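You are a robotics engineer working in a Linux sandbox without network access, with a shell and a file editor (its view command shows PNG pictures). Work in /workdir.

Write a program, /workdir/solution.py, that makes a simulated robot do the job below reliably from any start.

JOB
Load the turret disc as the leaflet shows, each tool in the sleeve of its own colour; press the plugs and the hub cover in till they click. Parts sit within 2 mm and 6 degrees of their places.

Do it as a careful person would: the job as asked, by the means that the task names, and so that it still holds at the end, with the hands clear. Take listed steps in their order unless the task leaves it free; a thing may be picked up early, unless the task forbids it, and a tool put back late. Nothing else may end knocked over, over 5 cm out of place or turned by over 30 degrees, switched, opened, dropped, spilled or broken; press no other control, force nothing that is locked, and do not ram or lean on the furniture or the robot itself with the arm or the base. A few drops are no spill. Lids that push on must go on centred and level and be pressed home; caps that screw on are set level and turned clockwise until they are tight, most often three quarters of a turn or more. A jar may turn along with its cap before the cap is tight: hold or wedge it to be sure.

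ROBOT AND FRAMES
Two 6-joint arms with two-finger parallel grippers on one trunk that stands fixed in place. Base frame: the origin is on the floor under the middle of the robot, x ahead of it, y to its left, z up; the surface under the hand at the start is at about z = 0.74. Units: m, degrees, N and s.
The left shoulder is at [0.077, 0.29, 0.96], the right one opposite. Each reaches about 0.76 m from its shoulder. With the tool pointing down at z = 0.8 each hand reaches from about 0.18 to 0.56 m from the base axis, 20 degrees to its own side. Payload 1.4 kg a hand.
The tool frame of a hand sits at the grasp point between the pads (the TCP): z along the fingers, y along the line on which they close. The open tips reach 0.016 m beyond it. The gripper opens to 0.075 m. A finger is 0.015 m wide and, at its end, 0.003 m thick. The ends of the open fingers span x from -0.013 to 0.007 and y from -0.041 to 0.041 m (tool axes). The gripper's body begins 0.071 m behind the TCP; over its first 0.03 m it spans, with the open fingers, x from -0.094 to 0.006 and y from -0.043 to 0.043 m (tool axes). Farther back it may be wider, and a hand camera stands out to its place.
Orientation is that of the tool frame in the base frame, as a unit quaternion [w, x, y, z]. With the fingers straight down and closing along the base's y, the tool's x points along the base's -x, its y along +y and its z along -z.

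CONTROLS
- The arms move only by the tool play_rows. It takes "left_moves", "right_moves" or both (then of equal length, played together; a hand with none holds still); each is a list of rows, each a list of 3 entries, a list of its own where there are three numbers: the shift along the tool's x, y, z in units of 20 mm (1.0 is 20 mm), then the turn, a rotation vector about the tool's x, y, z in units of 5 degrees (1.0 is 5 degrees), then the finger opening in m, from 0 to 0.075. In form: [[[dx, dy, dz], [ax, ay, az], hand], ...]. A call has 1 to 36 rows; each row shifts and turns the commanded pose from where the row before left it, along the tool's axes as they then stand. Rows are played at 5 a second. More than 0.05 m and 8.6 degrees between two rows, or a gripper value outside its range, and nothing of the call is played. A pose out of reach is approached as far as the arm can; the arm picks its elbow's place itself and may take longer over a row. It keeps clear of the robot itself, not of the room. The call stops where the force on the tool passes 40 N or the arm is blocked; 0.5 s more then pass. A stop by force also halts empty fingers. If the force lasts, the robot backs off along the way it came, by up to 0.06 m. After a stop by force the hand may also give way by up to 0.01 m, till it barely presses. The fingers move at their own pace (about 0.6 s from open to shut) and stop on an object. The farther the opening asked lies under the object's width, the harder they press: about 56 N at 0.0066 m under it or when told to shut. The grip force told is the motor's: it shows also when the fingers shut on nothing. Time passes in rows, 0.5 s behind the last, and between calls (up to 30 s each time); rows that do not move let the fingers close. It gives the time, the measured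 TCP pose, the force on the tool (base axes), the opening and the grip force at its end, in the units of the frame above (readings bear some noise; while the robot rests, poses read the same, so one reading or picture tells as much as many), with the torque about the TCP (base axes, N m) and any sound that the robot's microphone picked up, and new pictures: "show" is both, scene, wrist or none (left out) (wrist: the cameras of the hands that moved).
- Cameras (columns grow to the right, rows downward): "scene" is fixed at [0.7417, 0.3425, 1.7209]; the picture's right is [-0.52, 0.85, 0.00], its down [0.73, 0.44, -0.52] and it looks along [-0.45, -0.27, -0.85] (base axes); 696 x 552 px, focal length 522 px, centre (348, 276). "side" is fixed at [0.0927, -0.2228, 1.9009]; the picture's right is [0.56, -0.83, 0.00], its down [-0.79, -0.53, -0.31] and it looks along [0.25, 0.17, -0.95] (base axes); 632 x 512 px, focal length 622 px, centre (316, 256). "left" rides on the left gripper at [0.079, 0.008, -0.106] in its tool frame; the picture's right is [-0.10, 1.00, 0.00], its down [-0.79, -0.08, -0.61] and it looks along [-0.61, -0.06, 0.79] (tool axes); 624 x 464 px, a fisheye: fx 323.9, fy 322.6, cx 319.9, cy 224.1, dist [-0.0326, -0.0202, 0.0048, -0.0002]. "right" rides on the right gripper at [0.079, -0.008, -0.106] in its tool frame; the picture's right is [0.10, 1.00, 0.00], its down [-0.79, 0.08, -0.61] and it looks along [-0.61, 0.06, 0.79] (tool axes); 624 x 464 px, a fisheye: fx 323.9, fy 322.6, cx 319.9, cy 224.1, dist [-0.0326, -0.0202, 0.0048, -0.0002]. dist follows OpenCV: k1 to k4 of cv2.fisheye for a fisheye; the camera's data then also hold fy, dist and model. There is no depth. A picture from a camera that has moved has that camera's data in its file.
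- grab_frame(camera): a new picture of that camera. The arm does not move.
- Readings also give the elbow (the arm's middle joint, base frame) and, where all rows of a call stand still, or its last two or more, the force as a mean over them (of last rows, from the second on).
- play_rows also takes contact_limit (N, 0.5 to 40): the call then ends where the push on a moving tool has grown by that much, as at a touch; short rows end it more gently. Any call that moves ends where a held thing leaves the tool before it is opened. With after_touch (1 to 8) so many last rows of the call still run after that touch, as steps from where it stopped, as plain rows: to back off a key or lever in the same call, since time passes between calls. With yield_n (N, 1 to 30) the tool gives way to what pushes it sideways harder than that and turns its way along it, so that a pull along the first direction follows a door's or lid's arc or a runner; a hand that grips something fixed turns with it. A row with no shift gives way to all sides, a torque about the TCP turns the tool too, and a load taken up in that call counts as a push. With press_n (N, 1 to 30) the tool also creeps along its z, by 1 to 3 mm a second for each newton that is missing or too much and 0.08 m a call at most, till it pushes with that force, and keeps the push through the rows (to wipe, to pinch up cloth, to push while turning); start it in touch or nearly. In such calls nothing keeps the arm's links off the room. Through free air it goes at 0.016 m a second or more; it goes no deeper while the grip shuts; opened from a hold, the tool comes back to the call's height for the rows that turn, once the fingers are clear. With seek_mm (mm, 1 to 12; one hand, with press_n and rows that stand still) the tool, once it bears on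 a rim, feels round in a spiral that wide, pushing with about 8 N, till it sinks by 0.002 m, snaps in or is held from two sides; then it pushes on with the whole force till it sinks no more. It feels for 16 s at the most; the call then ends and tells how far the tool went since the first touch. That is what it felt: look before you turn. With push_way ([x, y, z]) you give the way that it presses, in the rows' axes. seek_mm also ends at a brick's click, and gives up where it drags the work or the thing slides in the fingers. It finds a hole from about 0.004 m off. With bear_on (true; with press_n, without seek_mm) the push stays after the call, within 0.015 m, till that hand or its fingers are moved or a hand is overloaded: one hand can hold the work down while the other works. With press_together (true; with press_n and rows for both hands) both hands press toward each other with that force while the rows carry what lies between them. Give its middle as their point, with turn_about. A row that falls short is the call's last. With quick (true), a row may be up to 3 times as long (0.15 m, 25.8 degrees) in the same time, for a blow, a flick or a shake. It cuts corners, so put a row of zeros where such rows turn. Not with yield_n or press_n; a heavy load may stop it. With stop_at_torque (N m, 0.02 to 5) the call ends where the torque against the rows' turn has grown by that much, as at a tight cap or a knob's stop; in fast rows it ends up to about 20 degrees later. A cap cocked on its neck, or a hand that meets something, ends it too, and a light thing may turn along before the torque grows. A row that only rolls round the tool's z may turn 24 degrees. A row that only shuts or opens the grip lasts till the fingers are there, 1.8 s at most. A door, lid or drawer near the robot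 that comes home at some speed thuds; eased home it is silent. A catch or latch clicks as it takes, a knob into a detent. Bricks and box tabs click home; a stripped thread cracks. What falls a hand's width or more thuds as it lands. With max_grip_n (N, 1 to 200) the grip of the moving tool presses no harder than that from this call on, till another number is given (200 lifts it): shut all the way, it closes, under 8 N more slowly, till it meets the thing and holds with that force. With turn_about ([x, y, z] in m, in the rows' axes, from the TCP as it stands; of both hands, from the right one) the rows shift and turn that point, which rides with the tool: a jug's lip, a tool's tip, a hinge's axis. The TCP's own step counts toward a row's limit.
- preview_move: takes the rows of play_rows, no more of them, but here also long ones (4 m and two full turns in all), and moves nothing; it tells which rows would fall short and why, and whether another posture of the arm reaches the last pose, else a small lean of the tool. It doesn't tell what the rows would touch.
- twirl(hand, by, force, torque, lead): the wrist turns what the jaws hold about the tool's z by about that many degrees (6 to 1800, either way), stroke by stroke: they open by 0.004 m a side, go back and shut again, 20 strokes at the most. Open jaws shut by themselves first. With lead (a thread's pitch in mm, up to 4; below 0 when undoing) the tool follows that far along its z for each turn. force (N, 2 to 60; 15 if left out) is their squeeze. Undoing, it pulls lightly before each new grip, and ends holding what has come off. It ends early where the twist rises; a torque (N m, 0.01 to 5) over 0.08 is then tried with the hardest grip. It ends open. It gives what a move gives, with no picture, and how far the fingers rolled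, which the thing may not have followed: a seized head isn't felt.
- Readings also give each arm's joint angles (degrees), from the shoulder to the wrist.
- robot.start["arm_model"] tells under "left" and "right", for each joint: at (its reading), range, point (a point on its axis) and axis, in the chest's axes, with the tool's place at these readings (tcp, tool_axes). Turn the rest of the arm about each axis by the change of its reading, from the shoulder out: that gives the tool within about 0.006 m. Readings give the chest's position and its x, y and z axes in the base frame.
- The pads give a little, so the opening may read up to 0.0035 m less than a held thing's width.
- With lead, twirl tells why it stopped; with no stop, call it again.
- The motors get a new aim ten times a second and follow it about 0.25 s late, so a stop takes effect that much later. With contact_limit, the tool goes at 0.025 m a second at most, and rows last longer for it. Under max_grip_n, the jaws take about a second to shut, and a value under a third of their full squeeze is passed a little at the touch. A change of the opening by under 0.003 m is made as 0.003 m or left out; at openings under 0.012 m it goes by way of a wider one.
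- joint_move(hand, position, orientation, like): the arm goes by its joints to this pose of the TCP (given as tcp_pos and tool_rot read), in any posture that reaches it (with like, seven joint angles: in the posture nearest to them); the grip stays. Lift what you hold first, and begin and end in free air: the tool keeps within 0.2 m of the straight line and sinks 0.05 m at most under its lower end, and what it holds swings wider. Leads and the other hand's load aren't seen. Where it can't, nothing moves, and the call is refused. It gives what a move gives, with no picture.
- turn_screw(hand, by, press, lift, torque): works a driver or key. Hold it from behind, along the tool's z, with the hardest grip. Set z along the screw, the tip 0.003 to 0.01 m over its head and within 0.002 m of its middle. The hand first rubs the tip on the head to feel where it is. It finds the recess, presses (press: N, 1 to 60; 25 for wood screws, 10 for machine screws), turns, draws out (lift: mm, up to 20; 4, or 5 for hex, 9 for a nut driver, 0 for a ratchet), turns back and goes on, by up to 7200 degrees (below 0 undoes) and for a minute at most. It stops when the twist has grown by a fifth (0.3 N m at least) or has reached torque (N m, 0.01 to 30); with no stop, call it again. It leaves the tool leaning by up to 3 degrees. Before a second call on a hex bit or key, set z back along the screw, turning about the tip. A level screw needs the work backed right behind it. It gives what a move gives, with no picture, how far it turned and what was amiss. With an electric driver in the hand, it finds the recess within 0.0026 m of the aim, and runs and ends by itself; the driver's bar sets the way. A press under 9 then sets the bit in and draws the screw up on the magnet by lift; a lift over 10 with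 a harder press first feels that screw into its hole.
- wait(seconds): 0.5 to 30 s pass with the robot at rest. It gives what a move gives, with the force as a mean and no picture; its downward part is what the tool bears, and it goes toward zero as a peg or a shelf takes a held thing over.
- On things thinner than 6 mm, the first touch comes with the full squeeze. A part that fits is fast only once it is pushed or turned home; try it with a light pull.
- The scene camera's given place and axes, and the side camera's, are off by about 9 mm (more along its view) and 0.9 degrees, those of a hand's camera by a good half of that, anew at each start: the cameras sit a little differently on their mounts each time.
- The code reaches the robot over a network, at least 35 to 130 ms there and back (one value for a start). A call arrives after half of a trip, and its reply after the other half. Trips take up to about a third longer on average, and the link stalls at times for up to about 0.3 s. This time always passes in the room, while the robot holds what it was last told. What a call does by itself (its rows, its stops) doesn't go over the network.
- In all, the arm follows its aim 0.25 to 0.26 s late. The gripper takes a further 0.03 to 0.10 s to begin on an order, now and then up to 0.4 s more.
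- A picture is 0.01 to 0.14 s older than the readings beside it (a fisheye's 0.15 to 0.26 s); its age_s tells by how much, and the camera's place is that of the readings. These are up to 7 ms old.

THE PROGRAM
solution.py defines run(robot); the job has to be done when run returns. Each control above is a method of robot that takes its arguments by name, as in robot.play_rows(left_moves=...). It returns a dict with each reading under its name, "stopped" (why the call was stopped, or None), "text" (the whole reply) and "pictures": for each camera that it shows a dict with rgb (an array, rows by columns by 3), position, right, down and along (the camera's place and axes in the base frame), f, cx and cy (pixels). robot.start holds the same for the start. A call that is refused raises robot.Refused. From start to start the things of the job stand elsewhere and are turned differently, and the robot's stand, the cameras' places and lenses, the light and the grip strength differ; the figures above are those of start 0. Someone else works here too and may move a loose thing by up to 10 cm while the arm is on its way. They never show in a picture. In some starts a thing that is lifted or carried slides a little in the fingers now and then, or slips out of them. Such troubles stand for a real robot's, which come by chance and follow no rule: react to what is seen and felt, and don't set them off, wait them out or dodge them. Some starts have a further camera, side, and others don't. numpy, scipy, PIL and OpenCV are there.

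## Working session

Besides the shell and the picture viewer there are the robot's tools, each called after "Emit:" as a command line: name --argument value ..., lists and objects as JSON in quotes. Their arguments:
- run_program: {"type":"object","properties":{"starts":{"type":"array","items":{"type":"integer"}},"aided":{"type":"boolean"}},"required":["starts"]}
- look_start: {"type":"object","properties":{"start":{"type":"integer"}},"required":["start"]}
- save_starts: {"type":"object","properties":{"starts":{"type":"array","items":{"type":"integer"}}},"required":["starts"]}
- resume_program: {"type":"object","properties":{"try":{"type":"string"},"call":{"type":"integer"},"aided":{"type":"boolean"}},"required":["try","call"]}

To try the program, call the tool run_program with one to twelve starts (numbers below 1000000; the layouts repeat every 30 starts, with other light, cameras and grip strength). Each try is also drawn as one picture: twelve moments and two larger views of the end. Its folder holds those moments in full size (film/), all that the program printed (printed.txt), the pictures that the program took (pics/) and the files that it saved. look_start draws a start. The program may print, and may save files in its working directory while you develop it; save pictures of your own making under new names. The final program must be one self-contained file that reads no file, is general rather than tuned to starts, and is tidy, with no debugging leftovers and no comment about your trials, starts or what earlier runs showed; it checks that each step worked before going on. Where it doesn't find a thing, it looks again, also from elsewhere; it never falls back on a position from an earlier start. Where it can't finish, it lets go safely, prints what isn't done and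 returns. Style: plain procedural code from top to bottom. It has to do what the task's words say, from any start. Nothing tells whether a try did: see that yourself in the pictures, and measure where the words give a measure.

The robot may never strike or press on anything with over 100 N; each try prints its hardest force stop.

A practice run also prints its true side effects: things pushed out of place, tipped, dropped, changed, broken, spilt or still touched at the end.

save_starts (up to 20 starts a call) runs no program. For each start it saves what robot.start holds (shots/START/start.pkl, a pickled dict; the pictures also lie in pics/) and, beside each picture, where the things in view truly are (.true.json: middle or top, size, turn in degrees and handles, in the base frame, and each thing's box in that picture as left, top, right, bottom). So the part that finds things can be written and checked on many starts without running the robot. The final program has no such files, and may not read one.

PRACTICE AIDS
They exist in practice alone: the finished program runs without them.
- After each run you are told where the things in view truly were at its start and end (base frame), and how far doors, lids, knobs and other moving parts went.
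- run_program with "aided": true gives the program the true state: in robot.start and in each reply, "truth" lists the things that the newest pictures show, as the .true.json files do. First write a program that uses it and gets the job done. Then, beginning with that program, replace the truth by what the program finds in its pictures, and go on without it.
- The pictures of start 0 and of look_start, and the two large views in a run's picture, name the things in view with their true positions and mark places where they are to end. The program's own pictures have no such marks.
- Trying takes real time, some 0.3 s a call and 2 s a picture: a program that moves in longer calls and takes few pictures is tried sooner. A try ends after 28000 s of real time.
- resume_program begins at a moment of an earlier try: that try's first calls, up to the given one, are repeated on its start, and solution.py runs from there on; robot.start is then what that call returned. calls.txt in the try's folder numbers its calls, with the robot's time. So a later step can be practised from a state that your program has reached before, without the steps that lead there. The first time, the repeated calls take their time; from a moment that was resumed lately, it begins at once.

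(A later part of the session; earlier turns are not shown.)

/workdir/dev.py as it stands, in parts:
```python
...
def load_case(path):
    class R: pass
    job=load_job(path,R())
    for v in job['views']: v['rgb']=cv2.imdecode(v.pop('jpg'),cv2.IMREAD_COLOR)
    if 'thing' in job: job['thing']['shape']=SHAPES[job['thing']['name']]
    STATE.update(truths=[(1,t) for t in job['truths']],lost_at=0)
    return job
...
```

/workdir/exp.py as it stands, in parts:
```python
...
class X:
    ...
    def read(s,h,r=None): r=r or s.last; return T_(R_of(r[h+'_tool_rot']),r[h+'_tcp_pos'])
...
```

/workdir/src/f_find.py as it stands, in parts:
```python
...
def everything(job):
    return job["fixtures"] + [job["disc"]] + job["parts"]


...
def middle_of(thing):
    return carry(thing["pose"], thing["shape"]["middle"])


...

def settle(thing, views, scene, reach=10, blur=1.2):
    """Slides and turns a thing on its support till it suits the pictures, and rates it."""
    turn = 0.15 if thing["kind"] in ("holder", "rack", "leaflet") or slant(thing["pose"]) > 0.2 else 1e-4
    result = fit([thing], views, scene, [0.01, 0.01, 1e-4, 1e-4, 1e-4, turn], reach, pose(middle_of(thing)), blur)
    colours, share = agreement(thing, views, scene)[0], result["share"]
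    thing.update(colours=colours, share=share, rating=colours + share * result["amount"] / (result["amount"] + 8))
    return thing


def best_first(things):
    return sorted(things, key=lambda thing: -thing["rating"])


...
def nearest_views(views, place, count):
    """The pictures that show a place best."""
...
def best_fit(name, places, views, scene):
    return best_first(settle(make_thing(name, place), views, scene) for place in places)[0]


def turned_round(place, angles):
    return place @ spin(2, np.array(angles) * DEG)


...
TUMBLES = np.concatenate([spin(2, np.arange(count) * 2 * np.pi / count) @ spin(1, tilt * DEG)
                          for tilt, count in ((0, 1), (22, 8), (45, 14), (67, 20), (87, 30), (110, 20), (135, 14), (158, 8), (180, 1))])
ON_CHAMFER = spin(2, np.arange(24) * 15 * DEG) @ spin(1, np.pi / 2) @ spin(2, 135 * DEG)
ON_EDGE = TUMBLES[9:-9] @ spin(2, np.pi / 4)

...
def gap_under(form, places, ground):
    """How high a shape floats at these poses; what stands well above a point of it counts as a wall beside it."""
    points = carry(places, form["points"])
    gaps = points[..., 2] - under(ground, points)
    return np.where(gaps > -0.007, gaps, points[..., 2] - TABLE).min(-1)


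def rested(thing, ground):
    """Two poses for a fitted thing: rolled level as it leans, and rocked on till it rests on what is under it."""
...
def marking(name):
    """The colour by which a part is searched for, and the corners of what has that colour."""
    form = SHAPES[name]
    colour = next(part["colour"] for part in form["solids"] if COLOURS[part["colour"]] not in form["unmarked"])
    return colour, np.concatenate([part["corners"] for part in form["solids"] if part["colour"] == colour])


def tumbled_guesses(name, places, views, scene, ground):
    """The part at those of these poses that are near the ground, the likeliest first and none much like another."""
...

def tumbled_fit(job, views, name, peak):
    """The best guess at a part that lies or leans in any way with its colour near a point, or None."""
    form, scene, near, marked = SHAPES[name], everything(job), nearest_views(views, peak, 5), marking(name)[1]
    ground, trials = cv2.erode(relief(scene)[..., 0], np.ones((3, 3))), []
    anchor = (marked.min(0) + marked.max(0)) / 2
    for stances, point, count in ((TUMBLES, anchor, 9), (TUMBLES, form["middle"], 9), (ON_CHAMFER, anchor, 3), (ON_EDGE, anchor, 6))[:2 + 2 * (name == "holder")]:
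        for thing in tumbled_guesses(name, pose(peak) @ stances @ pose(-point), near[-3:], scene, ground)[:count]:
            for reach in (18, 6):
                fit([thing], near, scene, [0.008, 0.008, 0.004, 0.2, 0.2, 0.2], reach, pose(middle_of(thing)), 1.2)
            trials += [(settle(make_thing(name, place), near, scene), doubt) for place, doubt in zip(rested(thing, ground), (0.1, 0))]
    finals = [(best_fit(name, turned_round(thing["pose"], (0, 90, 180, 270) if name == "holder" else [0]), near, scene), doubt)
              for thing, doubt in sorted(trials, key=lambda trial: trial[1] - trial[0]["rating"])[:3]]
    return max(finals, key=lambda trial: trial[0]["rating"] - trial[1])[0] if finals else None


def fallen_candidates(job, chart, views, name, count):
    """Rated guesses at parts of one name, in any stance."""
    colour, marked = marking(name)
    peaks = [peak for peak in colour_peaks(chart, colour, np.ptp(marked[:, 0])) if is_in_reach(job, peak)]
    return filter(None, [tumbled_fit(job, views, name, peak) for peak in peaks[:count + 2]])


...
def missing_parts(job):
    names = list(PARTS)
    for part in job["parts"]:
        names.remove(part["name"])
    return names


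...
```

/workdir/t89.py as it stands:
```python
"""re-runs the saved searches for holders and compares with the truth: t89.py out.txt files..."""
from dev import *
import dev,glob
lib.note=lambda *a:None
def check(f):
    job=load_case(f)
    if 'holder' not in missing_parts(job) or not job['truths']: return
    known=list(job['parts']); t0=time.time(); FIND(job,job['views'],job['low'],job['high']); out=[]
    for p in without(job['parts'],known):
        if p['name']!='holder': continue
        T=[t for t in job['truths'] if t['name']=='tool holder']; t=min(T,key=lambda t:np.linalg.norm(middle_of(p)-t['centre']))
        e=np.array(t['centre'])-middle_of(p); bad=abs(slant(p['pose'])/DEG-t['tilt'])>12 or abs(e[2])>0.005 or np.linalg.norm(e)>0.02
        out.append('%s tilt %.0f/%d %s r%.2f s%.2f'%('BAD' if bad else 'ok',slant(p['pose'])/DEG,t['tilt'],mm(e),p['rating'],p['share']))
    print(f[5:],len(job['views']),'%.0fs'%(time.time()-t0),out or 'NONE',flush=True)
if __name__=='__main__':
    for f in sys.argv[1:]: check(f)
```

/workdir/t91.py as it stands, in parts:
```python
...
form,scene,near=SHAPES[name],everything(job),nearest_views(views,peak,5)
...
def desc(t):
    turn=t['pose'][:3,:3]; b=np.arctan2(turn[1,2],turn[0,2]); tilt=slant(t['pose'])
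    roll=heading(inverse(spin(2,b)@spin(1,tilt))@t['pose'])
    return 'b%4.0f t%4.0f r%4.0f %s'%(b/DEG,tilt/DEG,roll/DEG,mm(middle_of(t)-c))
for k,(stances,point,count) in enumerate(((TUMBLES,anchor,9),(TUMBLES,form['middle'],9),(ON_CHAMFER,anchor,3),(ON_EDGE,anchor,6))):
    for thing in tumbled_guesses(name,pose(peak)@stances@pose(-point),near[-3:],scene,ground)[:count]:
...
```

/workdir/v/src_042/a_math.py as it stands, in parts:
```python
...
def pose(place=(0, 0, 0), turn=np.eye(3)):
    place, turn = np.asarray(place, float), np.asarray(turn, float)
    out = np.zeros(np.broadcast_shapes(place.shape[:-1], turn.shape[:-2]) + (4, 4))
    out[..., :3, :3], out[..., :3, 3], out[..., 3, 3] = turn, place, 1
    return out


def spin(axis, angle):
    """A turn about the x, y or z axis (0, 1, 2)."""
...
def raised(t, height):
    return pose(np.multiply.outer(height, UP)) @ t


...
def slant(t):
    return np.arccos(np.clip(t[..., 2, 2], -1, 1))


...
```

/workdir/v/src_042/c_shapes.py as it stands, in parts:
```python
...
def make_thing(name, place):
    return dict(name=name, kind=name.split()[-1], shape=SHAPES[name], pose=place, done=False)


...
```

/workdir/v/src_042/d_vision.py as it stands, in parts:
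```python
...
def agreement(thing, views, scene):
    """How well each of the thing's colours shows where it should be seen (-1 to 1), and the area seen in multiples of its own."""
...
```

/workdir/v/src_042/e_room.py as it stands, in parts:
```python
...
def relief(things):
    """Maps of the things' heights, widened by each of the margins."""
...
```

```bash
cd /workdir && export OMP_NUM_THREADS=1 OPENBLAS_NUM_THREADS=1 && python - <<'EOF'
s=open('t91.py').read()
s=s[:s.index('for k,(stances')]+'''
out=[]
for roll in (0,45):
    places=pose(peak)@TUMBLES@spin(2,roll*DEG)@pose(-anchor)
    gaps=gap_under(form,places,ground)
    for p,g in zip(places,gaps):
        thing=make_thing(name,raised(p,-g)); a=agreement(thing,near[-3:],scene)[0]; d0=desc(thing)
        for reach in (18,6): r=fit([thing],near,scene,[0.008,0.008,0.004,0.2,0.2,0.2],reach,pose(middle_of(thing)),1.2)
        out.append((r['share'],a,g,d0,thing))
rank=sorted([o[1] for o in out if abs(o[2])<0.014],reverse=True)
for sh,a,g,d0,thing in sorted(out,key=lambda o:-o[0])[:10]:
    free=best_fit(name,turned_round(thing['pose'],(0,90,180,270)),near,scene)
    rs=[settle(make_thing(name,p),near,scene) for p in rested(free,ground)]
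    print('%.2f a%.2f rank %d gap %.0f'%(sh,a,sum(x>a for x in rank),g*1000),d0,'>',desc(free),'free %.2f/%.2f'%(free['rating'],free['share']),' '.join('%.2f/%.2f'%(x['rating'],x['share']) for x in rs))
'''
open('t92.py','w').write(s)
EOF
time python t92.py runs/039_start202/find_0224.pkl; time python t92.py runs/039_start202/find_0302.pkl
```

```text
peaks ['(-11.2 2.0 13.0)', '(40.8 -66.0 43.0)', '(-23.2 -86.0 43.0)']
0.56 a0.45 rank 21 gap 3 b-154 t 135 r  45 (0.2 7.5 22.9) > b-153 t 139 r  50 (-2.9 11.4 25.9) free 1.07/0.55 1.04/0.53 0.80/0.40
0.55 a0.37 rank 68 gap 6 b-126 t  67 r  -0 (-1.5 15.4 -0.2) > b-108 t  57 r-106 (-6.2 16.4 0.6) free 1.03/0.56 0.86/0.47 0.74/0.37
0.55 a0.38 rank 66 gap 6 b -90 t  67 r  -0 (-11.2 18.5 -0.2) > b-108 t  57 r-106 (-6.1 16.4 0.4) free 1.02/0.55 0.86/0.47 0.76/0.37
0.55 a0.23 rank 180 gap -9 b-103 t  45 r  -0 (-8.4 14.4 8.8) > b-108 t  57 r-106 (-6.1 16.4 0.5) free 1.03/0.56 0.86/0.47 0.76/0.37
0.55 a0.25 rank 172 gap -9 b-129 t  45 r   0 (-3.3 11.9 8.8) > b-108 t  57 r-105 (-6.2 16.5 0.8) free 1.02/0.55 0.86/0.47 0.73/0.37
0.54 a0.43 rank 29 gap 2 b -18 t 110 r  45 (-27.3 7.2 17.5) > b -31 t 120 r 146 (-25.9 10.4 15.9) free 1.08/0.56 1.03/0.51 0.85/0.40
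0.54 a0.40 rank 52 gap 6 b-108 t  67 r  -0 (-6.1 17.7 -0.2) > b-108 t  57 r-105 (-6.2 16.6 1.1) free 1.00/0.55 0.86/0.47 0.76/0.37
0.54 a0.28 rank 148 gap 4 b 168 t  87 r  45 (6.4 -1.8 7.8) > b 150 t  64 r-146 (1.0 -5.5 -0.8) free 1.48/0.78 1.16/0.62 0.83/0.44
0.54 a0.36 rank 80 gap 4 b 132 t  87 r  45 (0.8 -11.4 7.8) > b 150 t  64 r-146 (1.1 -5.5 -0.8) free 1.48/0.78 1.16/0.62 0.83/0.44
0.54 a0.37 rank 74 gap 1 b 144 t  67 r  45 (2.2 -7.8 4.5) > b 149 t  64 r-145 (1.0 -5.6 -0.7) free 1.48/0.78 1.16/0.62 0.83/0.44
peaks ['(-14.3 2.6 13.0)', '(-22.3 -93.4 43.0)', '(-46.3 -149.4 49.0)', '(37.7 -69.4 43.0)']
0.62 a0.42 rank 101 gap 10 b  54 t 110 r   0 (-24.3 -11.1 9.5) > b  58 t 137 r  10 (-17.5 -6.8 24.0) free 1.24/0.62 1.22/0.61 1.09/0.47
0.62 a0.52 rank 25 gap 12 b  45 t 158 r   0 (-19.1 -2.2 17.6) > b  58 t 138 r  10 (-17.9 -6.3 25.0) free 1.23/0.62 1.23/0.61 1.10/0.47
0.62 a0.45 rank 75 gap 8 b  51 t 135 r  -0 (-22.2 -7.3 17.2) > b  59 t 139 r  11 (-17.4 -6.6 24.6) free 1.24/0.62 1.23/0.62 1.11/0.47
0.62 a0.46 rank 68 gap 8 b  77 t 135 r   0 (-17.2 -9.8 17.2) > b  62 t 137 r  13 (-16.1 -7.6 22.8) free 1.23/0.62 1.22/0.61 1.13/0.49
0.62 a0.51 rank 35 gap 3 b 103 t 135 r  45 (-11.5 -9.8 22.9) > b  65 t 138 r  18 (-15.6 -7.7 23.3) free 1.25/0.62 1.23/0.61 1.13/0.48
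0.61 a0.51 rank 32 gap 9 b  90 t 158 r  45 (-14.3 -4.1 20.6) > b  61 t 140 r  15 (-16.9 -6.5 25.2) free 1.24/0.61 1.23/0.61 1.12/0.48
0.61 a0.53 rank 16 gap 3 b  77 t 135 r  45 (-17.2 -9.8 22.9) > b  59 t 140 r  15 (-17.3 -6.3 25.7) free 1.24/0.61 1.23/0.61 1.09/0.47
0.61 a0.33 rank 184 gap -9 b -26 t  45 r   0 (-25.8 8.1 8.8) > b  25 t  32 r -38 (-22.2 0.1 -4.7) free 0.99/0.60 0.98/0.61 0.95/0.48
0.60 a0.31 rank 199 gap -9 b-103 t  45 r  -0 (-11.5 15.0 8.8) > b-116 t  47 r-100 (-4.6 15.3 -3.0) free 0.98/0.56 0.95/0.56 0.91/0.47
0.60 a0.55 rank 10 gap 9 b-135 t 158 r  45 (-9.6 7.4 20.6) > b-109 t 169 r  74 (-13.4 6.4 26.7) free 1.25/0.60 1.25/0.60 1.17/0.51
real	0m18.767s
user	0m18.687s
sys	0m0.076s

real	0m17.636s
user	0m17.555s
sys	0m0.076s
```

```bash
cd /workdir && cp v/src_042/f_find.py src/f_find.py && cat src/h_plan.py
```

```text
# ---------------------------------------------------------------- choosing grasps

LEANS, FACINGS = np.arange(-172, 183, 6) * DEG, np.arange(24) * 15 * DEG
PAD = np.array([0.0, 0.0, 0.011])
# In mm: how wide a part is where it is held, how deep it goes into its seat,
# and at what height on it the fingertips end when they come from its top and from its foot.
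HOLDS = {"cover": (54, 8, 13, 17), "plug": (22, 12, 17, 10), "holder": (44, 36, 43, 60), "sleeve": (32, 26, 27.5, 34),
         "white tool": (28, 37, 57, 73), "orange tool": (28, 37, 57, 73), "green tool": (14, 37, 48, 55),
         "red tool": (10, 37, 48, 55), "blue tool": (12, 37, 50, 55), "askew holder": (55.5, 36, 43, 60)}
PUSH_FITS = ("plug", "cover")
# The room left between each open finger and the part, where there is space and where there is little.
GAPS = (0.008, 0.0045)
NEAREST_SPOT = 0.2
# The cost of a pose by how many of the margins it keeps.
TIGHTNESS = np.array([np.inf, 16, 8, 3, 1, 0.3, 0])
FINGERTIP = np.array([corner for corner in FINGERS[1]["solids"][0]["corners"] if corner[2] > 0 and corner[1] == 0])


def is_askew(part):
    """Whether a holder lies on one chamfer, so that it has to be taken between the other and the edge across from that."""
    return part["kind"] == "holder" and min(part["pose"][2, 0], abs(part["pose"][2, 1])) > 0.5


def hold_of(part):
    sizes = HOLDS.get("askew holder" if is_askew(part) else part["name"]) or HOLDS[part["kind"]]
    return dict(zip(("width", "depth", "from top", "from foot"), np.array(sizes) / 1000))


def lift_of(part):
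    """How far a part must rise to be free of the table or of a bore."""
    return 0.012 + hold_of(part)["depth"] * (part["pose"][2, 3] > TABLE + 0.002 and slant(part["pose"]) < 0.5)


def heights(places, points):
    return carry(places, points)[..., 2]


def grasps(part, place):
    """Tool poses round a part at a place, by their lean and facing in the part's axes; the fingertips stay off its support."""
    middle = (0, -0.0066 * part["pose"][2, 1] * is_askew(part), 0)
    tools, hold = tool_pose(middle, FACINGS, LEANS[:, None]) @ pose(-PAD), hold_of(part)
    tips = heights(tools, FINGERTIP)
    from_top = np.abs(LEANS[:, None]) < np.pi / 2
    tools = place @ raised(tools, np.where(from_top, hold["from top"] - tips.min(-1), hold["from foot"] - tips.max(-1)))
    lowest = heights(place, part["shape"]["corners"]).min() + 0.002
    return raised(tools, np.maximum(0, lowest - heights(tools, FINGERTIP).min(-1)))


def trouble(job, maps, part, place, gap, lift, care):
    """By arm, lean and facing, how awkward it is to hold the part at this place with the fingers so far open and to rise from there."""
    tools, costs = grasps(part, place), np.full((2, len(LEANS), len(FACINGS)), np.inf)
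    lean = np.arccos(np.clip(-tools[..., 2, 2], -1, 1))
    usable = (lean < 66 * DEG) & (np.abs(tools[..., 2, 1]) < 0.3)
    habit = care * (lean / (22 * DEG)) ** 2 + ((lean * np.sign(tools[..., 2, 0]) + 12 * DEG) / (32 * DEG)) ** 2
    habit += 15 * np.abs(tools[..., 2, 1])
    tools, habit, width = tools[usable], habit[usable], hold_of(part)["width"]
    for arm, cost in zip(job["arms"], costs):
        q = readings_for(arm, tools)
        room = np.minimum(joint_room(arm, q), joint_room(arm, readings_for(arm, raised(tools, lift))))
        fits = room > 3 * DEG
        level = np.zeros(room.shape, int)
        level[fits] = clearance(maps, hand_points(arm, q[fits], tools[fits], width, width + 2 * gap))
        posture = (q[..., 4] / (40 * DEG)) ** 2 + (q[..., 5] / (130 * DEG)) ** 2 + 3 * np.exp(-room / (5 * DEG))
        posture += care * 3 * np.exp((STRAIGHTEST - q[..., 2]) / (10 * DEG))
        cost[usable] = np.where(fits, TIGHTNESS[level] + habit + posture, np.inf)
    return costs


def face_on(part, costs):
    """Rules out the facings in which no pad would lie flat on a holder."""
    return np.where((np.arange(len(FACINGS)) % 6 != 3 * is_askew(part)) & (part["kind"] == "holder"), np.inf, costs)


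def pairings(part, here, there):
    """Adds the costs at both ends of a carry, by arm, lean, facing and the turn given to the part on the way."""
    index = np.arange(len(FACINGS))
    return face_on(part, here)[..., None] + there[..., (index[:, None] + index) % len(index)]


def cheapest(job, part, total, goal, gaps, staged):
    """The plan with the least of these costs. A staged plan ends on the table, any other in the part's seat."""
    arm, lean, facing, turn = np.unravel_index(total.argmin(), total.shape)
    grasp = inverse(part["pose"]) @ grasps(part, part["pose"])[lean, facing]
    return dict(cost=total.min(), part=part, arm=job["arms"][arm], grasp=grasp, gap=gaps[arm, lean, facing],
                goal=goal @ spin(2, FACINGS[turn]), staged=staged, choice=(arm, lean, facing))


def is_hidden(arm, maps, place, tools):
    """For each tool pose, whether something stands between the hand's camera and a place."""
    eyes = (tools @ arm["mount"])[..., None, :3, 3]
    return clearance(maps, place + np.linspace(0.2, 1, 20)[:, None] * (eyes - place)) < 3


def picking_costs(job, maps, part):
    """The costs of taking a part from where it is, and the finger gaps that go with them."""
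    costs = np.array([trouble(job, maps, part, part["pose"], gap, lift_of(part), 0.3) + k for k, gap in enumerate(GAPS)])
    blind = np.array([is_hidden(arm, maps, middle_of(part), raised(grasps(part, part["pose"]), 0.02)) for arm in job["arms"]])
    return costs.min(0) + 3 * blind + part.get("refused", 0), np.array(GAPS)[costs.argmin(0)]


def free_spots(job, maps, count, wanted=0.07):
    """Roomy places on the table, spread out and best near the robot."""
    places = np.dstack([*np.mgrid[:MAP_SIZE[0], :MAP_SIZE[1]], 0 * maps[..., 0]]) * CELL + [*MAP_CORNER, TABLE]
    table, platform = job["fixtures"][:2]
    free = (maps[..., 0] < TABLE + 0.001) & is_over(table, places) & (carry(inverse(platform["pose"]), places)[..., 0] > NEAREST_SPOT)
    room, places = cv2.distanceTransform(free.astype(np.uint8), cv2.DIST_L2, 5)[::5, ::5] * CELL, places[::5, ::5]
    away = np.linalg.norm(places - job["disc"]["pose"][:3, 3] + [0.1, 0, 0], axis=2)
    worth, spots = np.where(room > 0.032, np.minimum(room, wanted) - 0.15 * away, -9), []
    while len(spots) < count and worth.max() > -9:
        spots.append(places[np.unravel_index(worth.argmax(), worth.shape)])
        worth[np.linalg.norm(places - spots[-1], axis=2) < 0.05] = -9
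    return [pose(spot) for spot in spots]


def tipped(part, spot, heading_, tilt):
    """The pose in which a part touches the table at this tilt, with its middle over a spot."""
    turn = spin(2, heading_) @ spin(1, tilt) @ pose(-part["shape"]["middle"])
    return spot @ raised(turn, -heights(turn, part["shape"]["corners"]).min())


def laying_tilts(part):
    """The tilt at which a fallen part lies best, and those at which it may be let go. A plug also rests on its knob's rim."""
    if part["kind"] == "plug":
        return 55 * DEG, [tilt * DEG for tilt in (55, 70, 133) if (tilt - 15) * DEG < slant(part["pose"])]
    return 88 * DEG, [max(slant(part["pose"]) - 68 * DEG, min(slant(part["pose"]), 88 * DEG))]


def plan_carry(job, part, seat):
    """The best way to bring a part to its seat: at once or, where that is much easier, by way of a free spot on the table.

    A fallen part that cannot be stood up from where it is, is first laid down so that it can."""
    maps = relief([thing for thing in everything(job) if thing is not part])
    here, gaps = picking_costs(job, maps, part)
    there = trouble(job, maps, part, seat, GAPS[1], hold_of(part)["depth"] + 0.015, 2.5 if part["kind"] in PUSH_FITS else 1)
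    there[:, np.abs(LEANS) > np.pi / 2] = np.inf
    turns = 1 if part["kind"] == "holder" else len(FACINGS)
    plans = [cheapest(job, part, pairings(part, here, there)[..., :turns], seat, gaps, False)]
    detour = 15 if hold_of(part)["width"] < 0.015 else 3
    for spot in free_spots(job, maps, 14) if not plans[0]["cost"] < here.min() + there.min() + detour + 1 else ():
        midway = trouble(job, maps, part, spot, GAPS[0], 0.012, 0.3)
        onward = [pairings(part, np.roll(midway, -k, -1), there)[..., :turns].min() for k in range(len(FACINGS))]
        plans.append(cheapest(job, part, pairings(part, here, midway) + onward + detour, spot, gaps, True))
    if slant(part["pose"]) > 30 * DEG and not min(plan["cost"] for plan in plans) < 25:
        lying, tilts = laying_tilts(part)
        for spot, angle in product(free_spots(job, maps, 8, 0.1), FACINGS[::2]):
            flat = trouble(job, maps, part, tipped(part, spot, angle, lying), GAPS[0], 0.012, 0.3)
            onward = 25 + (flat.min((0, 2)) + np.where(np.abs(LEANS) < 45 * DEG, np.abs(LEANS) / (10 * DEG), np.inf)).min()
            for k, tilt in enumerate(tilts) if np.isfinite(onward) else ():
                place = tipped(part, spot, angle, tilt)
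                total = pairings(part, here, trouble(job, maps, part, place, GAPS[0], 0.012, 0.3)) + onward + 8 * k
                plans.append(cheapest(job, part, total, place, gaps, True))
    return min(plans, key=lambda plan: plan["cost"])


def plan_aside(job, part):
    """The best way to stand a part on a free spot well away from where it is."""
    maps = relief(others(job, part))
    here, gaps = picking_costs(job, maps, part)
    spots = [spot for spot in free_spots(job, maps, 14) if distance(spot, part["pose"]) > 0.1]
    return min((cheapest(job, part, pairings(part, here, trouble(job, maps, part, spot, GAPS[0], 0.012, 0.3)), spot, gaps, True)
                for spot in spots), key=lambda plan: plan["cost"])


def gets_shut_in(job, part):
    """Whether a part near the disc will be hard to take once the parts that go in before it are seated."""
    last = max(k for k, (name, _) in enumerate(STEPS) if name == part["name"])
    seated = [make_thing(name, seat_of(job, name, station)) for name, station in STEPS[:last]]
    now, later = (face_on(part, picking_costs(job, relief(others(job, part) + extra), part)[0]).min() for extra in ([], seated))
    return later > max(12, now + 5)


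def in_the_way(job, part, seat, cost):
    """The fewest loose parts without which a part could be brought to its seat at much less than this cost."""
    def cost_without(things):
        return plan_carry(dict(job, parts=without(job["parts"], things)), part, seat)["cost"]

    def nearness(thing):
        return min(distance(thing["pose"], place) for place in (part["pose"], seat))

    near = sorted((thing for thing in without(loose(job), [part]) if nearness(thing) < 0.16), key=nearness)
    least = cost_without(near)
    for thing in near[::-1] if least + 10 < cost else ():
        if cost_without(without(near, [thing])) < least + 4:
            near = without(near, [thing])
    return near if least + 10 < cost else []


# ---------------------------------------------------------------- shoving a part out of a place where it cannot be grasped

SHOVE = 0.035
SHOVE_LEANS = np.r_[-34, -24, -14, -6:64:4][:, None] * DEG
ATTITUDES = (tool_pose((0, 0, 0), np.arange(-45, 46, 15)[:, None, None] * DEG, SHOVE_LEANS)
             @ spin(2, np.arange(-100, 101, 25) * DEG) @ pose([0, 0, -0.0155]))


def shove_ways(job, maps, part):
    """The straight ways along which a part is free to slide, each with the cost of the place that it leads to, cheapest first."""
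    ground, ways = cv2.erode(maps[..., 0], np.ones((3, 3))), []
    for way in ring(24):
        shifts, least = np.arange(14)[:, None] * 0.01 * way, np.inf
        points = carry(pose(shifts) @ part["pose"], part["shape"]["points"])
        caught = (under(ground, points) > points[..., 2] + 0.003).sum(1)
        free = np.r_[(caught > caught[0]) | ~is_over(job["fixtures"][0], points + 0.04 * way).all(1), True].argmax()
        for shift in shifts[3:free:2]:
            place = pose(shift) @ part["pose"]
            cost = min(50, trouble(job, maps, part, place, GAPS[0], 0.012, 0.3).min()) + 70 * np.linalg.norm(shift)
            cost += 90 * min(np.linalg.norm((place[:3, 3] - arm["base"])[:2]) for arm in job["arms"])
            ways += [(cost, shift)] if cost < least - 2 else []
            least = min(least, cost)
    return sorted(ways, key=lambda way: way[0])


def shoves_along(arm, maps, own, shift, tip):
    """The two best poses from which an arm can push a part through a whole shift, with its shut tips aimed at a point."""
    way, tools = unit(shift), pose(tip) @ spin(2, np.arctan2(*(tip - arm["base"])[1::-1])) @ ATTITUDES
    tools = raised(tools, tip[2] - heights(tools, FINGERTIP).min(-1))
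    fits = joint_room(arm, readings_for(arm, tools)) > 0
    tools, backs = tools[fits & ((fits & (SHOVE_LEANS > -10 * DEG)).cumsum(1) < 5)], np.arange(0.009, 0.07, 0.003)
    points = hand_points(arm, readings_for(arm, tools), tools, 0.0)
    fingers = points[:, :2 * len(FINGER_SKIN):3]
    clear = np.array([(under(own, fingers - back * way) < fingers[..., 2]).all(1) for back in backs])
    shifts = (np.arange(0, np.linalg.norm(shift) + 0.02, 0.018)[:, None] - backs[clear.argmax(0)])[..., None] * way
    room = joint_room(arm, readings_for(arm, raised(pose(shifts) @ tools, np.array([0, 0.015])[:, None, None]))).min((0, 1))
    fits = np.nonzero(clear.any(0) & (room > 3 * DEG))[0]
    costs = TIGHTNESS[clearance(maps, points[fits] + shifts[:, fits, None]).min(0)] + 100 * backs[clear.argmax(0)[fits]]
    costs += 4 * np.exp(-room[fits] / (8 * DEG))
    return [(costs[k], pose(shifts[0, fits[k]]) @ tools[fits[k]]) for k in np.argsort(costs)[:2] if np.isfinite(costs[k])]


def plan_shoves(job, part):
    """Ways to push a part a little toward a better place, cheapest first. It is best pushed low down and at its middle."""
    maps, own, plans = relief(others(job, part)), relief([part])[..., 3], []
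    middle, levels = carry(part["pose"], part["shape"]["balance"]), heights(part["pose"], part["shape"]["corners"])
    low = levels.min() + np.clip(middle[2] - levels.min() - 0.006, 0.003, 0.01)
    for worth, shift in shove_ways(job, maps, part):
        for height, aside, extra in ((0, 0, 0), (0.4, 0, 3), (0, 1, 3), (0, -1, 3), (0.4, 1, 6), (0.4, -1, 6), (0.65, 0, 7)):
            tip = np.r_[middle[:2], low + height * (levels.max() - low)] + 0.006 * aside * np.cross(UP, unit(shift))
            for arm in job["arms"] if all(worth + extra + 3 < plan["cost"] for plan in plans) else ():
                plans += [dict(cost=worth + extra + cost, part=part, arm=arm, grasp=inverse(part["pose"]) @ tool, way=unit(shift))
                          for cost, tool in shoves_along(arm, maps, own, shift, tip)]
    return sorted(plans, key=lambda plan: plan["cost"])
```

```bash
cd /workdir && cat src/a_math.py src/j_look.py
```

```text
from itertools import product

import numpy as np
import cv2
from scipy.ndimage import gaussian_filter, gaussian_filter1d, maximum_filter
from scipy.optimize import least_squares
from scipy.spatial import ConvexHull
from scipy.spatial.transform import Rotation

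DEG = np.pi / 180
HANDS = ("left", "right")
WIDEST = 0.075
UP = np.array([0.0, 0.0, 1.0])
DOWN = np.diag([-1.0, 1.0, -1.0, 1.0])


# ---------------------------------------------------------------- poses (4 x 4 matrices, or stacks of them)

def unit(v):
    return v / (np.linalg.norm(v, axis=-1, keepdims=True) + 1e-12)


def pose(place=(0, 0, 0), turn=np.eye(3)):
    place, turn = np.asarray(place, float), np.asarray(turn, float)
    out = np.zeros(np.broadcast_shapes(place.shape[:-1], turn.shape[:-2]) + (4, 4))
    out[..., :3, :3], out[..., :3, 3], out[..., 3, 3] = turn, place, 1
    return out


def spin(axis, angle):
    """A turn about the x, y or z axis (0, 1, 2)."""
    i, j = (axis + 1) % 3, (axis + 2) % 3
    out = np.zeros(np.shape(angle) + (4, 4)) + np.eye(4)
    out[..., i, i] = out[..., j, j] = np.cos(angle)
    out[..., j, i], out[..., i, j] = np.sin(angle), -np.sin(angle)
    return out


def inverse(t):
    back = np.swapaxes(t[..., :3, :3], -1, -2)
    return pose(-(back @ t[..., :3, 3:])[..., 0], back)


def carry(t, points):
    return np.asarray(points) @ np.swapaxes(t[..., :3, :3], -1, -2) + (t[..., None, :3, 3] if t.ndim > 2 else t[:3, 3])


def from_six(v):
    return pose(v[..., :3], Rotation.from_rotvec(v[..., 3:]).as_matrix())


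def to_six(t):
    return np.concatenate([t[..., :3, 3], Rotation.from_matrix(t[..., :3, :3]).as_rotvec()], -1)


def raised(t, height):
    return pose(np.multiply.outer(height, UP)) @ t


def wrapped(angle):
    return (angle + np.pi) % (2 * np.pi) - np.pi


def heading(t):
    return np.arctan2(t[..., 1, 0], t[..., 0, 0])


def slant(t):
    return np.arccos(np.clip(t[..., 2, 2], -1, 1))


def distance(a, b):
    """How far apart two poses are, seen from above."""
    return np.linalg.norm((a - b)[:2, 3])


def ring(count, first=0.0):
    angle = first + np.arange(count) * 2 * np.pi / count
    return np.stack([np.cos(angle), np.sin(angle), 0 * angle], 1)


# ---------------------------------------------------------------- arm kinematics

# How near to straight the elbow may be planned, and how near it may be commanded when the arm trails.
STRAIGHTEST, STRAIGHTEST_COMMAND = -60 * DEG, -69 * DEG


def make_arm(start, hand):
    """Link lengths and joint ranges, with the joints counted from upper arm upright and tool down."""
    model, used = start["arm_model"][hand], [0, 1, 3, 4, 5, 6]
    zero = np.array([0, 0, 90, 90, 90, 0]) * DEG
    chest = pose(start["chest position"])
    frame, points, signs = chest, [], []
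    for k, j in enumerate(used):
        axis, point = unit(np.array(model["axis"][j])), np.array(model["point"][j])
        points.append(carry(frame, point))
        signs.append(np.sign((frame[:3, :3] @ axis).sum()))
        frame = frame @ pose(point, Rotation.from_rotvec(axis * (zero[k] - model["at"][j] * DEG)).as_matrix()) @ pose(-point)
    wrist = np.array([points[5][0], points[5][1], points[4][2]])
    links = np.diff([[*points[0][:2], points[1][2]], points[1], points[2], points[3], wrist, carry(frame, model["tcp"])], axis=0)
    limits = np.sort((np.array(model["range"])[used] * DEG - zero[:, None]) * np.array(signs)[:, None], 1)
    commands = limits + [DEG / 2, -DEG / 2]
    limits[2, 0], commands[2, 0] = STRAIGHTEST, STRAIGHTEST_COMMAND
    return dict(hand=hand, base=np.array([*points[0][:2], points[1][2]]), links=links * [1, 0, 1], limits=limits, commands=commands)


def joint_frames(arm, q):
    frames = [pose(arm["base"]) @ spin(2, q[..., 0])]
    for k, axis in enumerate((1, 1, 1, 0)):
        frames.append(frames[-1] @ pose(arm["links"][k]) @ spin(axis, q[..., k + 1]))
    return frames + [frames[-1] @ spin(2, q[..., 5]) @ pose(arm["links"][4]) @ DOWN]


def forward(arm, q):
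    return joint_frames(arm, q)[-1]


def joints_for(arm, tool):
    """Joint angles for a tool pose; NaN where the arm is too short."""
    _, upper, fore, drop, grip = arm["links"]
    wrist = tool @ DOWN @ pose(-grip)
    x, y, z = np.moveaxis(wrist[..., :3, 3] - arm["base"], -1, 0)
    yaw = np.arctan2(y, x)
    m = spin(2, -yaw) @ wrist
    pitch = np.arctan2(m[..., 0, 2], m[..., 2, 2])
    out = np.hypot(x, y) - arm["links"][0, 0] - drop[2] * np.sin(pitch)
    up = z - drop[2] * np.cos(pitch)
    a, b, span = np.linalg.norm(upper), np.linalg.norm(fore), np.hypot(out, up)
    cosine = (a * a + span * span - b * b) / (2 * a * span)
    shoulder = np.arctan2(out, up) - np.arccos(np.where(np.abs(cosine) < 1.002, np.clip(cosine, -1, 1), np.nan))
    forearm = np.arctan2(out - a * np.sin(shoulder), up - a * np.cos(shoulder)) - np.arctan2(fore[0], fore[2])
    return np.stack([yaw, shoulder, forearm - shoulder, wrapped(pitch - forearm), -np.arcsin(np.clip(m[..., 1, 2], -1, 1)),
                     np.arctan2(m[..., 1, 0], m[..., 1, 1])], -1)


# ---------------------------------------------------------------- looking closely

def observe(job, arm, reply, afresh=False):
    """Corrects the hand's pose by the known things in a reply's picture, and returns the view."""
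    view, held = seen_in(arm, reply), arm["held"]
    at_disc = distance(view["tool"], job["disc"]["pose"]) < 0.115
    marks = [job["disc"]] + [part for part in job["parts"] if part is not held and (part["done"] or not at_disc)]
    marks += [thing for thing in job["fixtures"] if thing["kind"] == "rack" and not at_disc]
    if held:
        held["pose"] = view["tool"] @ arm["grip"]
    moved = [dict(mark) for mark in marks]
    shift, reach = (0.004, 18) if afresh else (0.002, 9)
    result = fit(moved, [view], others(job, *marks), [shift] * 3 + [0.4 * DEG] * 3, reach, pose(view["tool"][:3, 3]))
    correction = marks[0]["pose"] @ inverse(moved[0]["pose"])
    note("  observe", mm(carry(correction, view["tool"][:3, 3]) - view["tool"][:3, 3]), deg(to_six(correction)[3:]), "%.2f %.0f" % (result["share"], result["amount"]))  #dev
    if result["share"] < 0.5 and not afresh:
        arm["nudge"] = np.eye(4)
        return observe(job, arm, play(job, arm, [arm["command"]], True), True)
    if result["share"] > 0.35:
        arm["nudge"] = correction @ arm["nudge"]
    return keep_view(job, place_view(view, tool_now(arm)))  #dev
    return place_view(view, tool_now(arm))


def presence(job, part, views):
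    """How well a part's colours show at its place, and how much of it is in sure sight, clear of the platform's edge."""
    return agreement(part, views, others(job, part) + [make_thing("platform", job["fixtures"][1]["pose"] @ pose([0.008, 0, 0]))])


def confirm(job, part, views):
    """Refits a loose part to these pictures; tells whether it is there, as far as they show its place."""
    if presence(job, part, views)[1] < 0.2:
        note("  confirm", part["name"], "HIDDEN") if len(views) == 1 else 0  #dev
        return True
    trial = settle(dict(part), views, others(job, part), 12, 0.9)
    note("  confirm", part["name"], mm((trial["pose"] - part["pose"])[:3, 3]), "%.2f %.2f" % (trial["colours"], trial["share"])) if len(views) == 1 or trial["rating"] < 0.8 else 0  #dev
    there = trial["colours"] > -0.1 and trial["share"] > 0.43
    if there:
        part["pose"] = trial["pose"]
    return there


def moved_away(job, view):
    """The loose parts near the hand whose places are plainly empty, leaving out those that were doubted before."""
    near = [part for part in loose(job) if distance(part["pose"], view["tool"]) < 0.17 and part["name"] not in job["doubted"]]
    gone = [part for part in near for colours, seen in [presence(job, part, [view])] if colours < -0.55 and seen > 0.4]
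    job["doubted"] += [part["name"] for part in gone]
    return gone


def squared(grip, nominal):
    """The pads centre a part and square it, but leave it free to slide and to pivot between them."""
    shift = to_six(pose(-PAD) @ grip @ inverse(nominal) @ pose(PAD))
    return pose(PAD) @ from_six(shift * [1, 0, 1, 0, 1, 0]) @ pose(-PAD) @ nominal


def fit_in_hand(job, arm, view, grip, slide, pivot, reach):
    """Fits the held part to a picture, beginning from a grip; returns a rating and the grip found."""
    trial, scene = dict(arm["held"], pose=view["tool"] @ grip), others(job, arm["held"])
    along = trial["pose"][:3, 2]
    across = unit(np.cross(view["tool"][:3, 1], along))
    frame = pose(carry(view["tool"], PAD), np.stack([across, np.cross(along, across), along], 1))
    for width in (reach, 4):
        result = fit([trial], [view], scene, [0.0012, 0.0004, slide, 0.4 * DEG, pivot * DEG, 0.4 * DEG], width, frame)
    return result["share"] + agreement(trial, [view], scene)[0] / 3, inverse(view["tool"]) @ trial["pose"]


def check_grip(job, arm, view):
    """Measures how the part sits in the fingers, where it may have slid down or pivoted. A long slide needs strong evidence."""
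    part = arm["held"]
    rating, arm["grip"] = fit_in_hand(job, arm, view, arm["taken"], 0.0012, 1.5, 6)
    first = rating  #dev
    if rating < 0.75:
        slides = np.arange(0, part["shape"]["corners"][:, 2].max() - hold_of(part)["from top"], 0.006)
        trials = [fit_in_hand(job, arm, view, arm["taken"] @ pose(-slide * UP), 0.003, 5, 16) for slide in slides]
        better, grip = max(((score - 6 * slide, grip) for slide, (score, grip) in zip(slides, trials)), key=lambda trial: trial[0])
        if better > rating + 0.1:
            rating, arm["grip"], arm["taken"] = better, grip, grip  #dev
            arm["grip"] = arm["taken"] = grip
    part["pose"] = view["tool"] @ arm["grip"]
    d = to_six(pose(-PAD) @ arm["grip"] @ inverse(arm["first"]) @ pose(PAD)); note("  grip", mm(d[:3]), deg(d[3:]), "%.2f" % first, "SLID %.2f" % rating if rating != first else "")  #dev


def forget(job, part):
    note("LOST", part["name"]); mark_lost(job)  #dev
    job["parts"] = without(job["parts"], [part])


# ---------------------------------------------------------------- searching

# The one tool whose outline is the same either way up.
REAMER = "green tool"
VANTAGES = (tool_pose((0, 0, 0), FACINGS[:, None, None], np.arange(-15, 61, 15)[:, None] * DEG)
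            @ pose(np.outer(np.arange(0.1, 0.33, 0.025), [-0.1, 0, -1]))).reshape(-1, 4, 4)


def look_from(job, vantage):
    return observe(job, vantage["arm"], travel(job, vantage["arm"], vantage["tool"], True, WIDEST))


def vantages(job, place, part):
    """Three poses from which the hands' cameras see a place, or the part there, from near by and from different sides."""
    maps, tools, options, chosen = relief(others(job, part)), pose(place) @ VANTAGES, [], []
    for arm in job["arms"]:
        q, eyes = readings_for(arm, tools), (tools @ arm["mount"])[:, :3, 3] - place
        fits = (joint_room(arm, q) > 5 * DEG) & (arm["side"] * tools[:, 1, 3] > -0.08)
        fits[fits] = cruise_room(arm, np.maximum(maps, LOWEST_CRUISE), q[fits], WIDEST) == len(MARGINS)
        costs = np.linalg.norm(eyes, axis=1) + 0.2 * is_hidden(arm, maps, place, tools) + 0.02 * (q[:, 4:] ** 2).sum(1)
        options += [dict(arm=arm, tool=tools[k], way=unit(eyes[k]), cost=costs[k]) for k in np.nonzero(fits)[0]]

    def cost(option):
        sameness = sum(np.exp(6 * (option["way"] @ each["way"] - 1)) for each in chosen)
        return option["cost"] + 0.25 * sameness + 0.04 * sum(option["arm"] is not each["arm"] for each in chosen)

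    while options and len(chosen) < 3:
        chosen.append(min(options, key=cost))
    return chosen


def look_closely(job, views, place, part=None):
    """Adds close pictures of a place to these, and searches there anew."""
    note("  closely", mm(place), part["name"] if part else "")  #dev
    views += [dict(look_from(job, vantage), aim=place) for vantage in vantages(job, place, part)]
    job["parts"] = without(job["parts"], [part])
    known = loose(job)
    find_parts(job, views, place[:2] - 0.09, place[:2] + 0.09)
    for reamer in without(loose(job, REAMER), known):
        note("  streaks %.2f %.2f" % tuple(streakiness(each, views[-3:]) for each in (reamer["pose"], upside_down(reamer))))  #dev
        if not any(np.linalg.norm(socket[:3, 3] - reamer["pose"][:3, 3]) < 0.003 for socket in sockets(job, REAMER)):
            reamer["pose"] = max(reamer["pose"], upside_down(reamer), key=lambda each: streakiness(each, views[-3:]))


def follow_up(job, views, places, count):
    """While a part is missing, looks closely at so many of these places as have not been looked at closely yet."""
    for place in places:
        if count and missing_parts(job) and all(np.linalg.norm((view["aim"] - place)[:2]) > 0.04 for view in views if "aim" in view):
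            look_closely(job, views, place)
            count -= 1


def blind_spots(job, place):
    """The places behind the disc and the racks, nearest to this one first."""
    spots = list(carry(job["disc"]["pose"], 0.15 * ring(7, 0.0)[[0, 1, -1]]))
    spots += [middle_of(thing) + [0.09, 0, 0] for thing in job["fixtures"] if thing["kind"] == "rack"]
    return sorted((np.r_[spot[:2], TABLE + 0.015] for spot in spots), key=lambda spot: np.linalg.norm(spot - place))


def recheck(job, views, low, high):
    """Brings the known things of a region up to date with new pictures."""
    find_fixtures(job, views, low - 0.1, high + 0.1)
    for part in loose(job):
        near = nearest_views(views, middle_of(part), 4) if is_within(middle_of(part), low, high) else []
        if near and not confirm(job, part, near):
            forget(job, part)


def search(job, place):
    """Takes new pictures, first round a place and then everywhere, till all the loose parts are known again.

    What is found fallen, fits poorly or may be upside down is looked at closely, and so are weak signs of what is missing."""
    views, near = [], nearest_views(job["views"], place, 5)
    for olds, low, high in ((near, place[:2] - 0.2, place[:2] + 0.2), (without(job["views"], near), *table_bounds(job))):
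        views += [look_from(job, old) for old in sorted(olds, key=lambda view: view["arm"]["parked"])]
        recheck(job, views, low, high)
        known = loose(job)
        signs = find_parts(job, views, low, high)
        for part in without(loose(job), known):
            if fits_poorly(part) or slant(part["pose"]) > 0.01 or part["name"] == REAMER:
                look_closely(job, views, middle_of(part), part)
        follow_up(job, views, signs, 2)
        note("  missing", missing_parts(job))  #dev
        if not missing_parts(job):
            return
    follow_up(job, views, [np.r_[place[:2], TABLE + 0.03]] + blind_spots(job, place), 6)


def lose(job, part):
    forget(job, part)
    search(job, part["pose"][:3, 3])
```

```bash
cd /workdir && export OMP_NUM_THREADS=1 OPENBLAS_NUM_THREADS=1 && python - <<'EOF'
s=open('src/f_find.py').read()
a=s.index('def tumbled_fit('); b=s.index('def fallen_candidates(')
new='''def free_fit(thing, views, scene):
    """Lets a thing shift and turn in all ways till it suits the pictures, and rates it."""
    for reach in (18, 6):
        result = fit([thing], views, scene, [0.008, 0.008, 0.004, 0.2, 0.2, 0.2], reach, pose(middle_of(thing)), 1.2)
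    return rated(thing, views, scene, result)


def tumbled_fit(job, views, name, peak):
    """The best guess at a part that lies or leans in any way with its colour near a point, or None."""
    form, scene, near, marked = SHAPES[name], everything(job), nearest_views(views, peak, 5), marking(name)[1]
    ground, anchor = cv2.erode(relief(scene)[..., 0], np.ones((3, 3))), (marked.min(0) + marked.max(0)) / 2
    fitted = [free_fit(guess, near, scene) for point in (anchor, form["middle"])
              for guess in tumbled_guesses(name, pose(peak) @ TUMBLES @ pose(-point), near[-3:], scene, ground)[:9]]
    for thing in best_first(fitted)[:3] if name == "holder" else ():
        places = thing["pose"] @ pose(anchor) @ CUBE_TURNS @ pose(-anchor)
        fitted += [free_fit(make_thing(name, place), near, scene) for place in places[np.abs(gap_under(form, places, ground)) < 0.014]]
    trials = [(settle(make_thing(name, place), near, scene), doubt) for thing in best_first(fitted)[:18]
              for place, doubt in zip(rested(thing, ground), (0.1, 0))]
    return max(trials, key=lambda trial: trial[0]["rating"] - trial[1])[0] if trials else None


'''
s=s[:a]+new+s[b:]
s=s.replace('''ON_CHAMFER = spin(2, np.arange(24) * 15 * DEG) @ spin(1, np.pi / 2) @ spin(2, 135 * DEG)
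''','''# A holder's block is so like a cube that a first fit may be off by any of these turns.
CUBE_TURNS = pose(turn=Rotation.create_group("O").as_matrix())
''')
a=s.index('def settle('); b=s.index('def best_first(')
s=s[:a]+'''def rated(thing, views, scene, result):
    """Rates a thing by its colours and by the result of its fit."""
    colours, share = agreement(thing, views, scene)[0], result["share"]
    thing.update(colours=colours, share=share, rating=colours + share * result["amount"] / (result["amount"] + 8))
    return thing


def settle(thing, views, scene, reach=10, blur=1.2):
    """Slides and turns a thing on its support till it suits the pictures, and rates it."""
    turn = 0.15 if thing["kind"] in ("holder", "rack", "leaflet") or slant(thing["pose"]) > 0.2 else 1e-4
    result = fit([thing], views, scene, [0.01, 0.01, 1e-4, 1e-4, 1e-4, turn], reach, pose(middle_of(thing)), blur)
    return rated(thing, views, scene, result)


'''+s[b:]
open('src/f_find.py','w').write(s)
EOF
time python t89.py runs/039_start202/find_02*.pkl runs/039_start202/find_030*.pkl runs/039_start202/find_036*.pkl runs/039_start202/find_038*.pkl
```

```text
039_start202/find_0220.pkl 5 29s ['ok tilt 61/65 (0.6 5.4 -2.7) r1.21 s0.66']
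039_start202/find_0224.pkl 8 33s ['ok tilt 61/65 (-0.2 5.8 -2.8) r1.13 s0.57']
039_start202/find_0288.pkl 5 23s ['BAD tilt 153/90 (13.4 -2.8 -11.0) r1.22 s0.52']
039_start202/find_0292.pkl 8 9s ['ok tilt 90/90 (-0.3 8.8 -0.5) r1.36 s0.73']
039_start202/find_0302.pkl 5 26s ['BAD tilt 180/65 (7.8 0.3 -12.2) r1.21 s0.52']
039_start202/find_0306.pkl 8 33s NONE
039_start202/find_0364.pkl 5 24s ['BAD tilt 164/65 (9.7 2.7 -21.2) r1.38 s0.70', 'ok tilt 90/90 (-0.6 8.2 -0.3) r1.30 s0.77']
039_start202/find_0367.pkl 8 26s ['ok tilt 61/65 (-0.5 6.3 -2.8) r1.14 s0.56']
039_start202/find_0383.pkl 23 47s ['ok tilt 90/90 (-0.8 8.3 -0.4) r1.35 s0.78', 'ok tilt 61/65 (-0.3 6.2 -2.8) r1.14 s0.57']
039_start202/find_0388.pkl 26 11s ['ok tilt 90/90 (-0.7 8.3 -0.5) r1.40 s0.75']
real	4m22.558s
user	4m22.055s
sys	0m0.404s
```

```bash
cd /workdir && export OMP_NUM_THREADS=1 OPENBLAS_NUM_THREADS=1 && cat > t93.py <<'EOF'
from dev import *
import glob
for f in sorted(glob.glob('runs/0[34]*/find_*.pkl')):
    try: job=load_case(f)
    except Exception as e: continue
    if 'holder' in missing_parts(job) and job['truths'] and len(missing_parts(job))<5 and any(t['name']=='tool holder' and t.get('tilt',0)>10 for t in job['truths']): print(f,len(job['views']),sorted({t['tilt'] for t in job['truths'] if t['name']=='tool holder' and t['tilt']>10}))
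EOF
time python t93.py > v/holder_cases.txt; wc -l v/holder_cases.txt; awk '{print $3,$4,$5}' v/holder_cases.txt | sort | uniq -c | sort -rn | head -30; grep -n "def load_case" -A14 dev.py
```

```text
383 v/holder_cases.txt
    193 [90]  
     40 [65]  
     30 [162]  
     24 [180]  
     23 [90, 180] 
     18 [65, 90] 
     12 [167]  
     11 [168]  
     10 [90, 161] 
      5 [160]  
      5 [159, 160] 
      2 [90, 176] 
      2 [34, 90] 
      2 [29, 90, 161]
      2 [167, 168] 
      2 [161, 162] 
      2 [159]  
59:def load_case(path):
60-    class R: pass
61-    job=load_job(path,R())
62-    for v in job['views']: v['rgb']=cv2.imdecode(v.pop('jpg'),cv2.IMREAD_COLOR)
63-    if 'thing' in job: job['thing']['shape']=SHAPES[job['thing']['name']]
64-    STATE.update(truths=[(1,t) for t in job['truths']],lost_at=0)
65-    return job
66-FIND=lib.find_parts
67-def find_and_dump(job,views,low,high):
68-    if job['parts'] or STATE.get('dump_all'): dump_case(job,'find',views,low=low,high=high)
69-    return FIND(job,views,low,high)
70-lib.find_parts=find_and_dump; lib.dump_case=dump_case
71-TRAVEL=lib.travel
72-def drill(job,arm,tool,*a,**k):
73-    """recovery drill: lets go of the held part on the way"""
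real	1m10.356s
user	1m4.606s
sys	0m2.280s
```

```bash
cd /workdir && export OMP_NUM_THREADS=1 OPENBLAS_NUM_THREADS=1 && grep -v 039_start202 v/holder_cases.txt | awk '$2<=8{print $1}' | awk 'NR%3==0' > v/hc.txt; wc -l v/hc.txt; cp -r src v/src_043
(SRC=v/src_042 python t89.py $(cat v/hc.txt) > v/hc_old.txt 2>&1 &) ; (SRC=v/src_043 python t89.py $(cat v/hc.txt) > v/hc_new.txt 2>&1 &); sleep 570; wc -l v/hc_*.txt
```

```text
82 v/hc.txt
  35 v/hc_new.txt
  50 v/hc_old.txt
  85 total
```

```bash
cd /workdir && sleep 575; wc -l v/hc_*.txt
```

```text
  64 v/hc_new.txt
  82 v/hc_old.txt
 146 total
```

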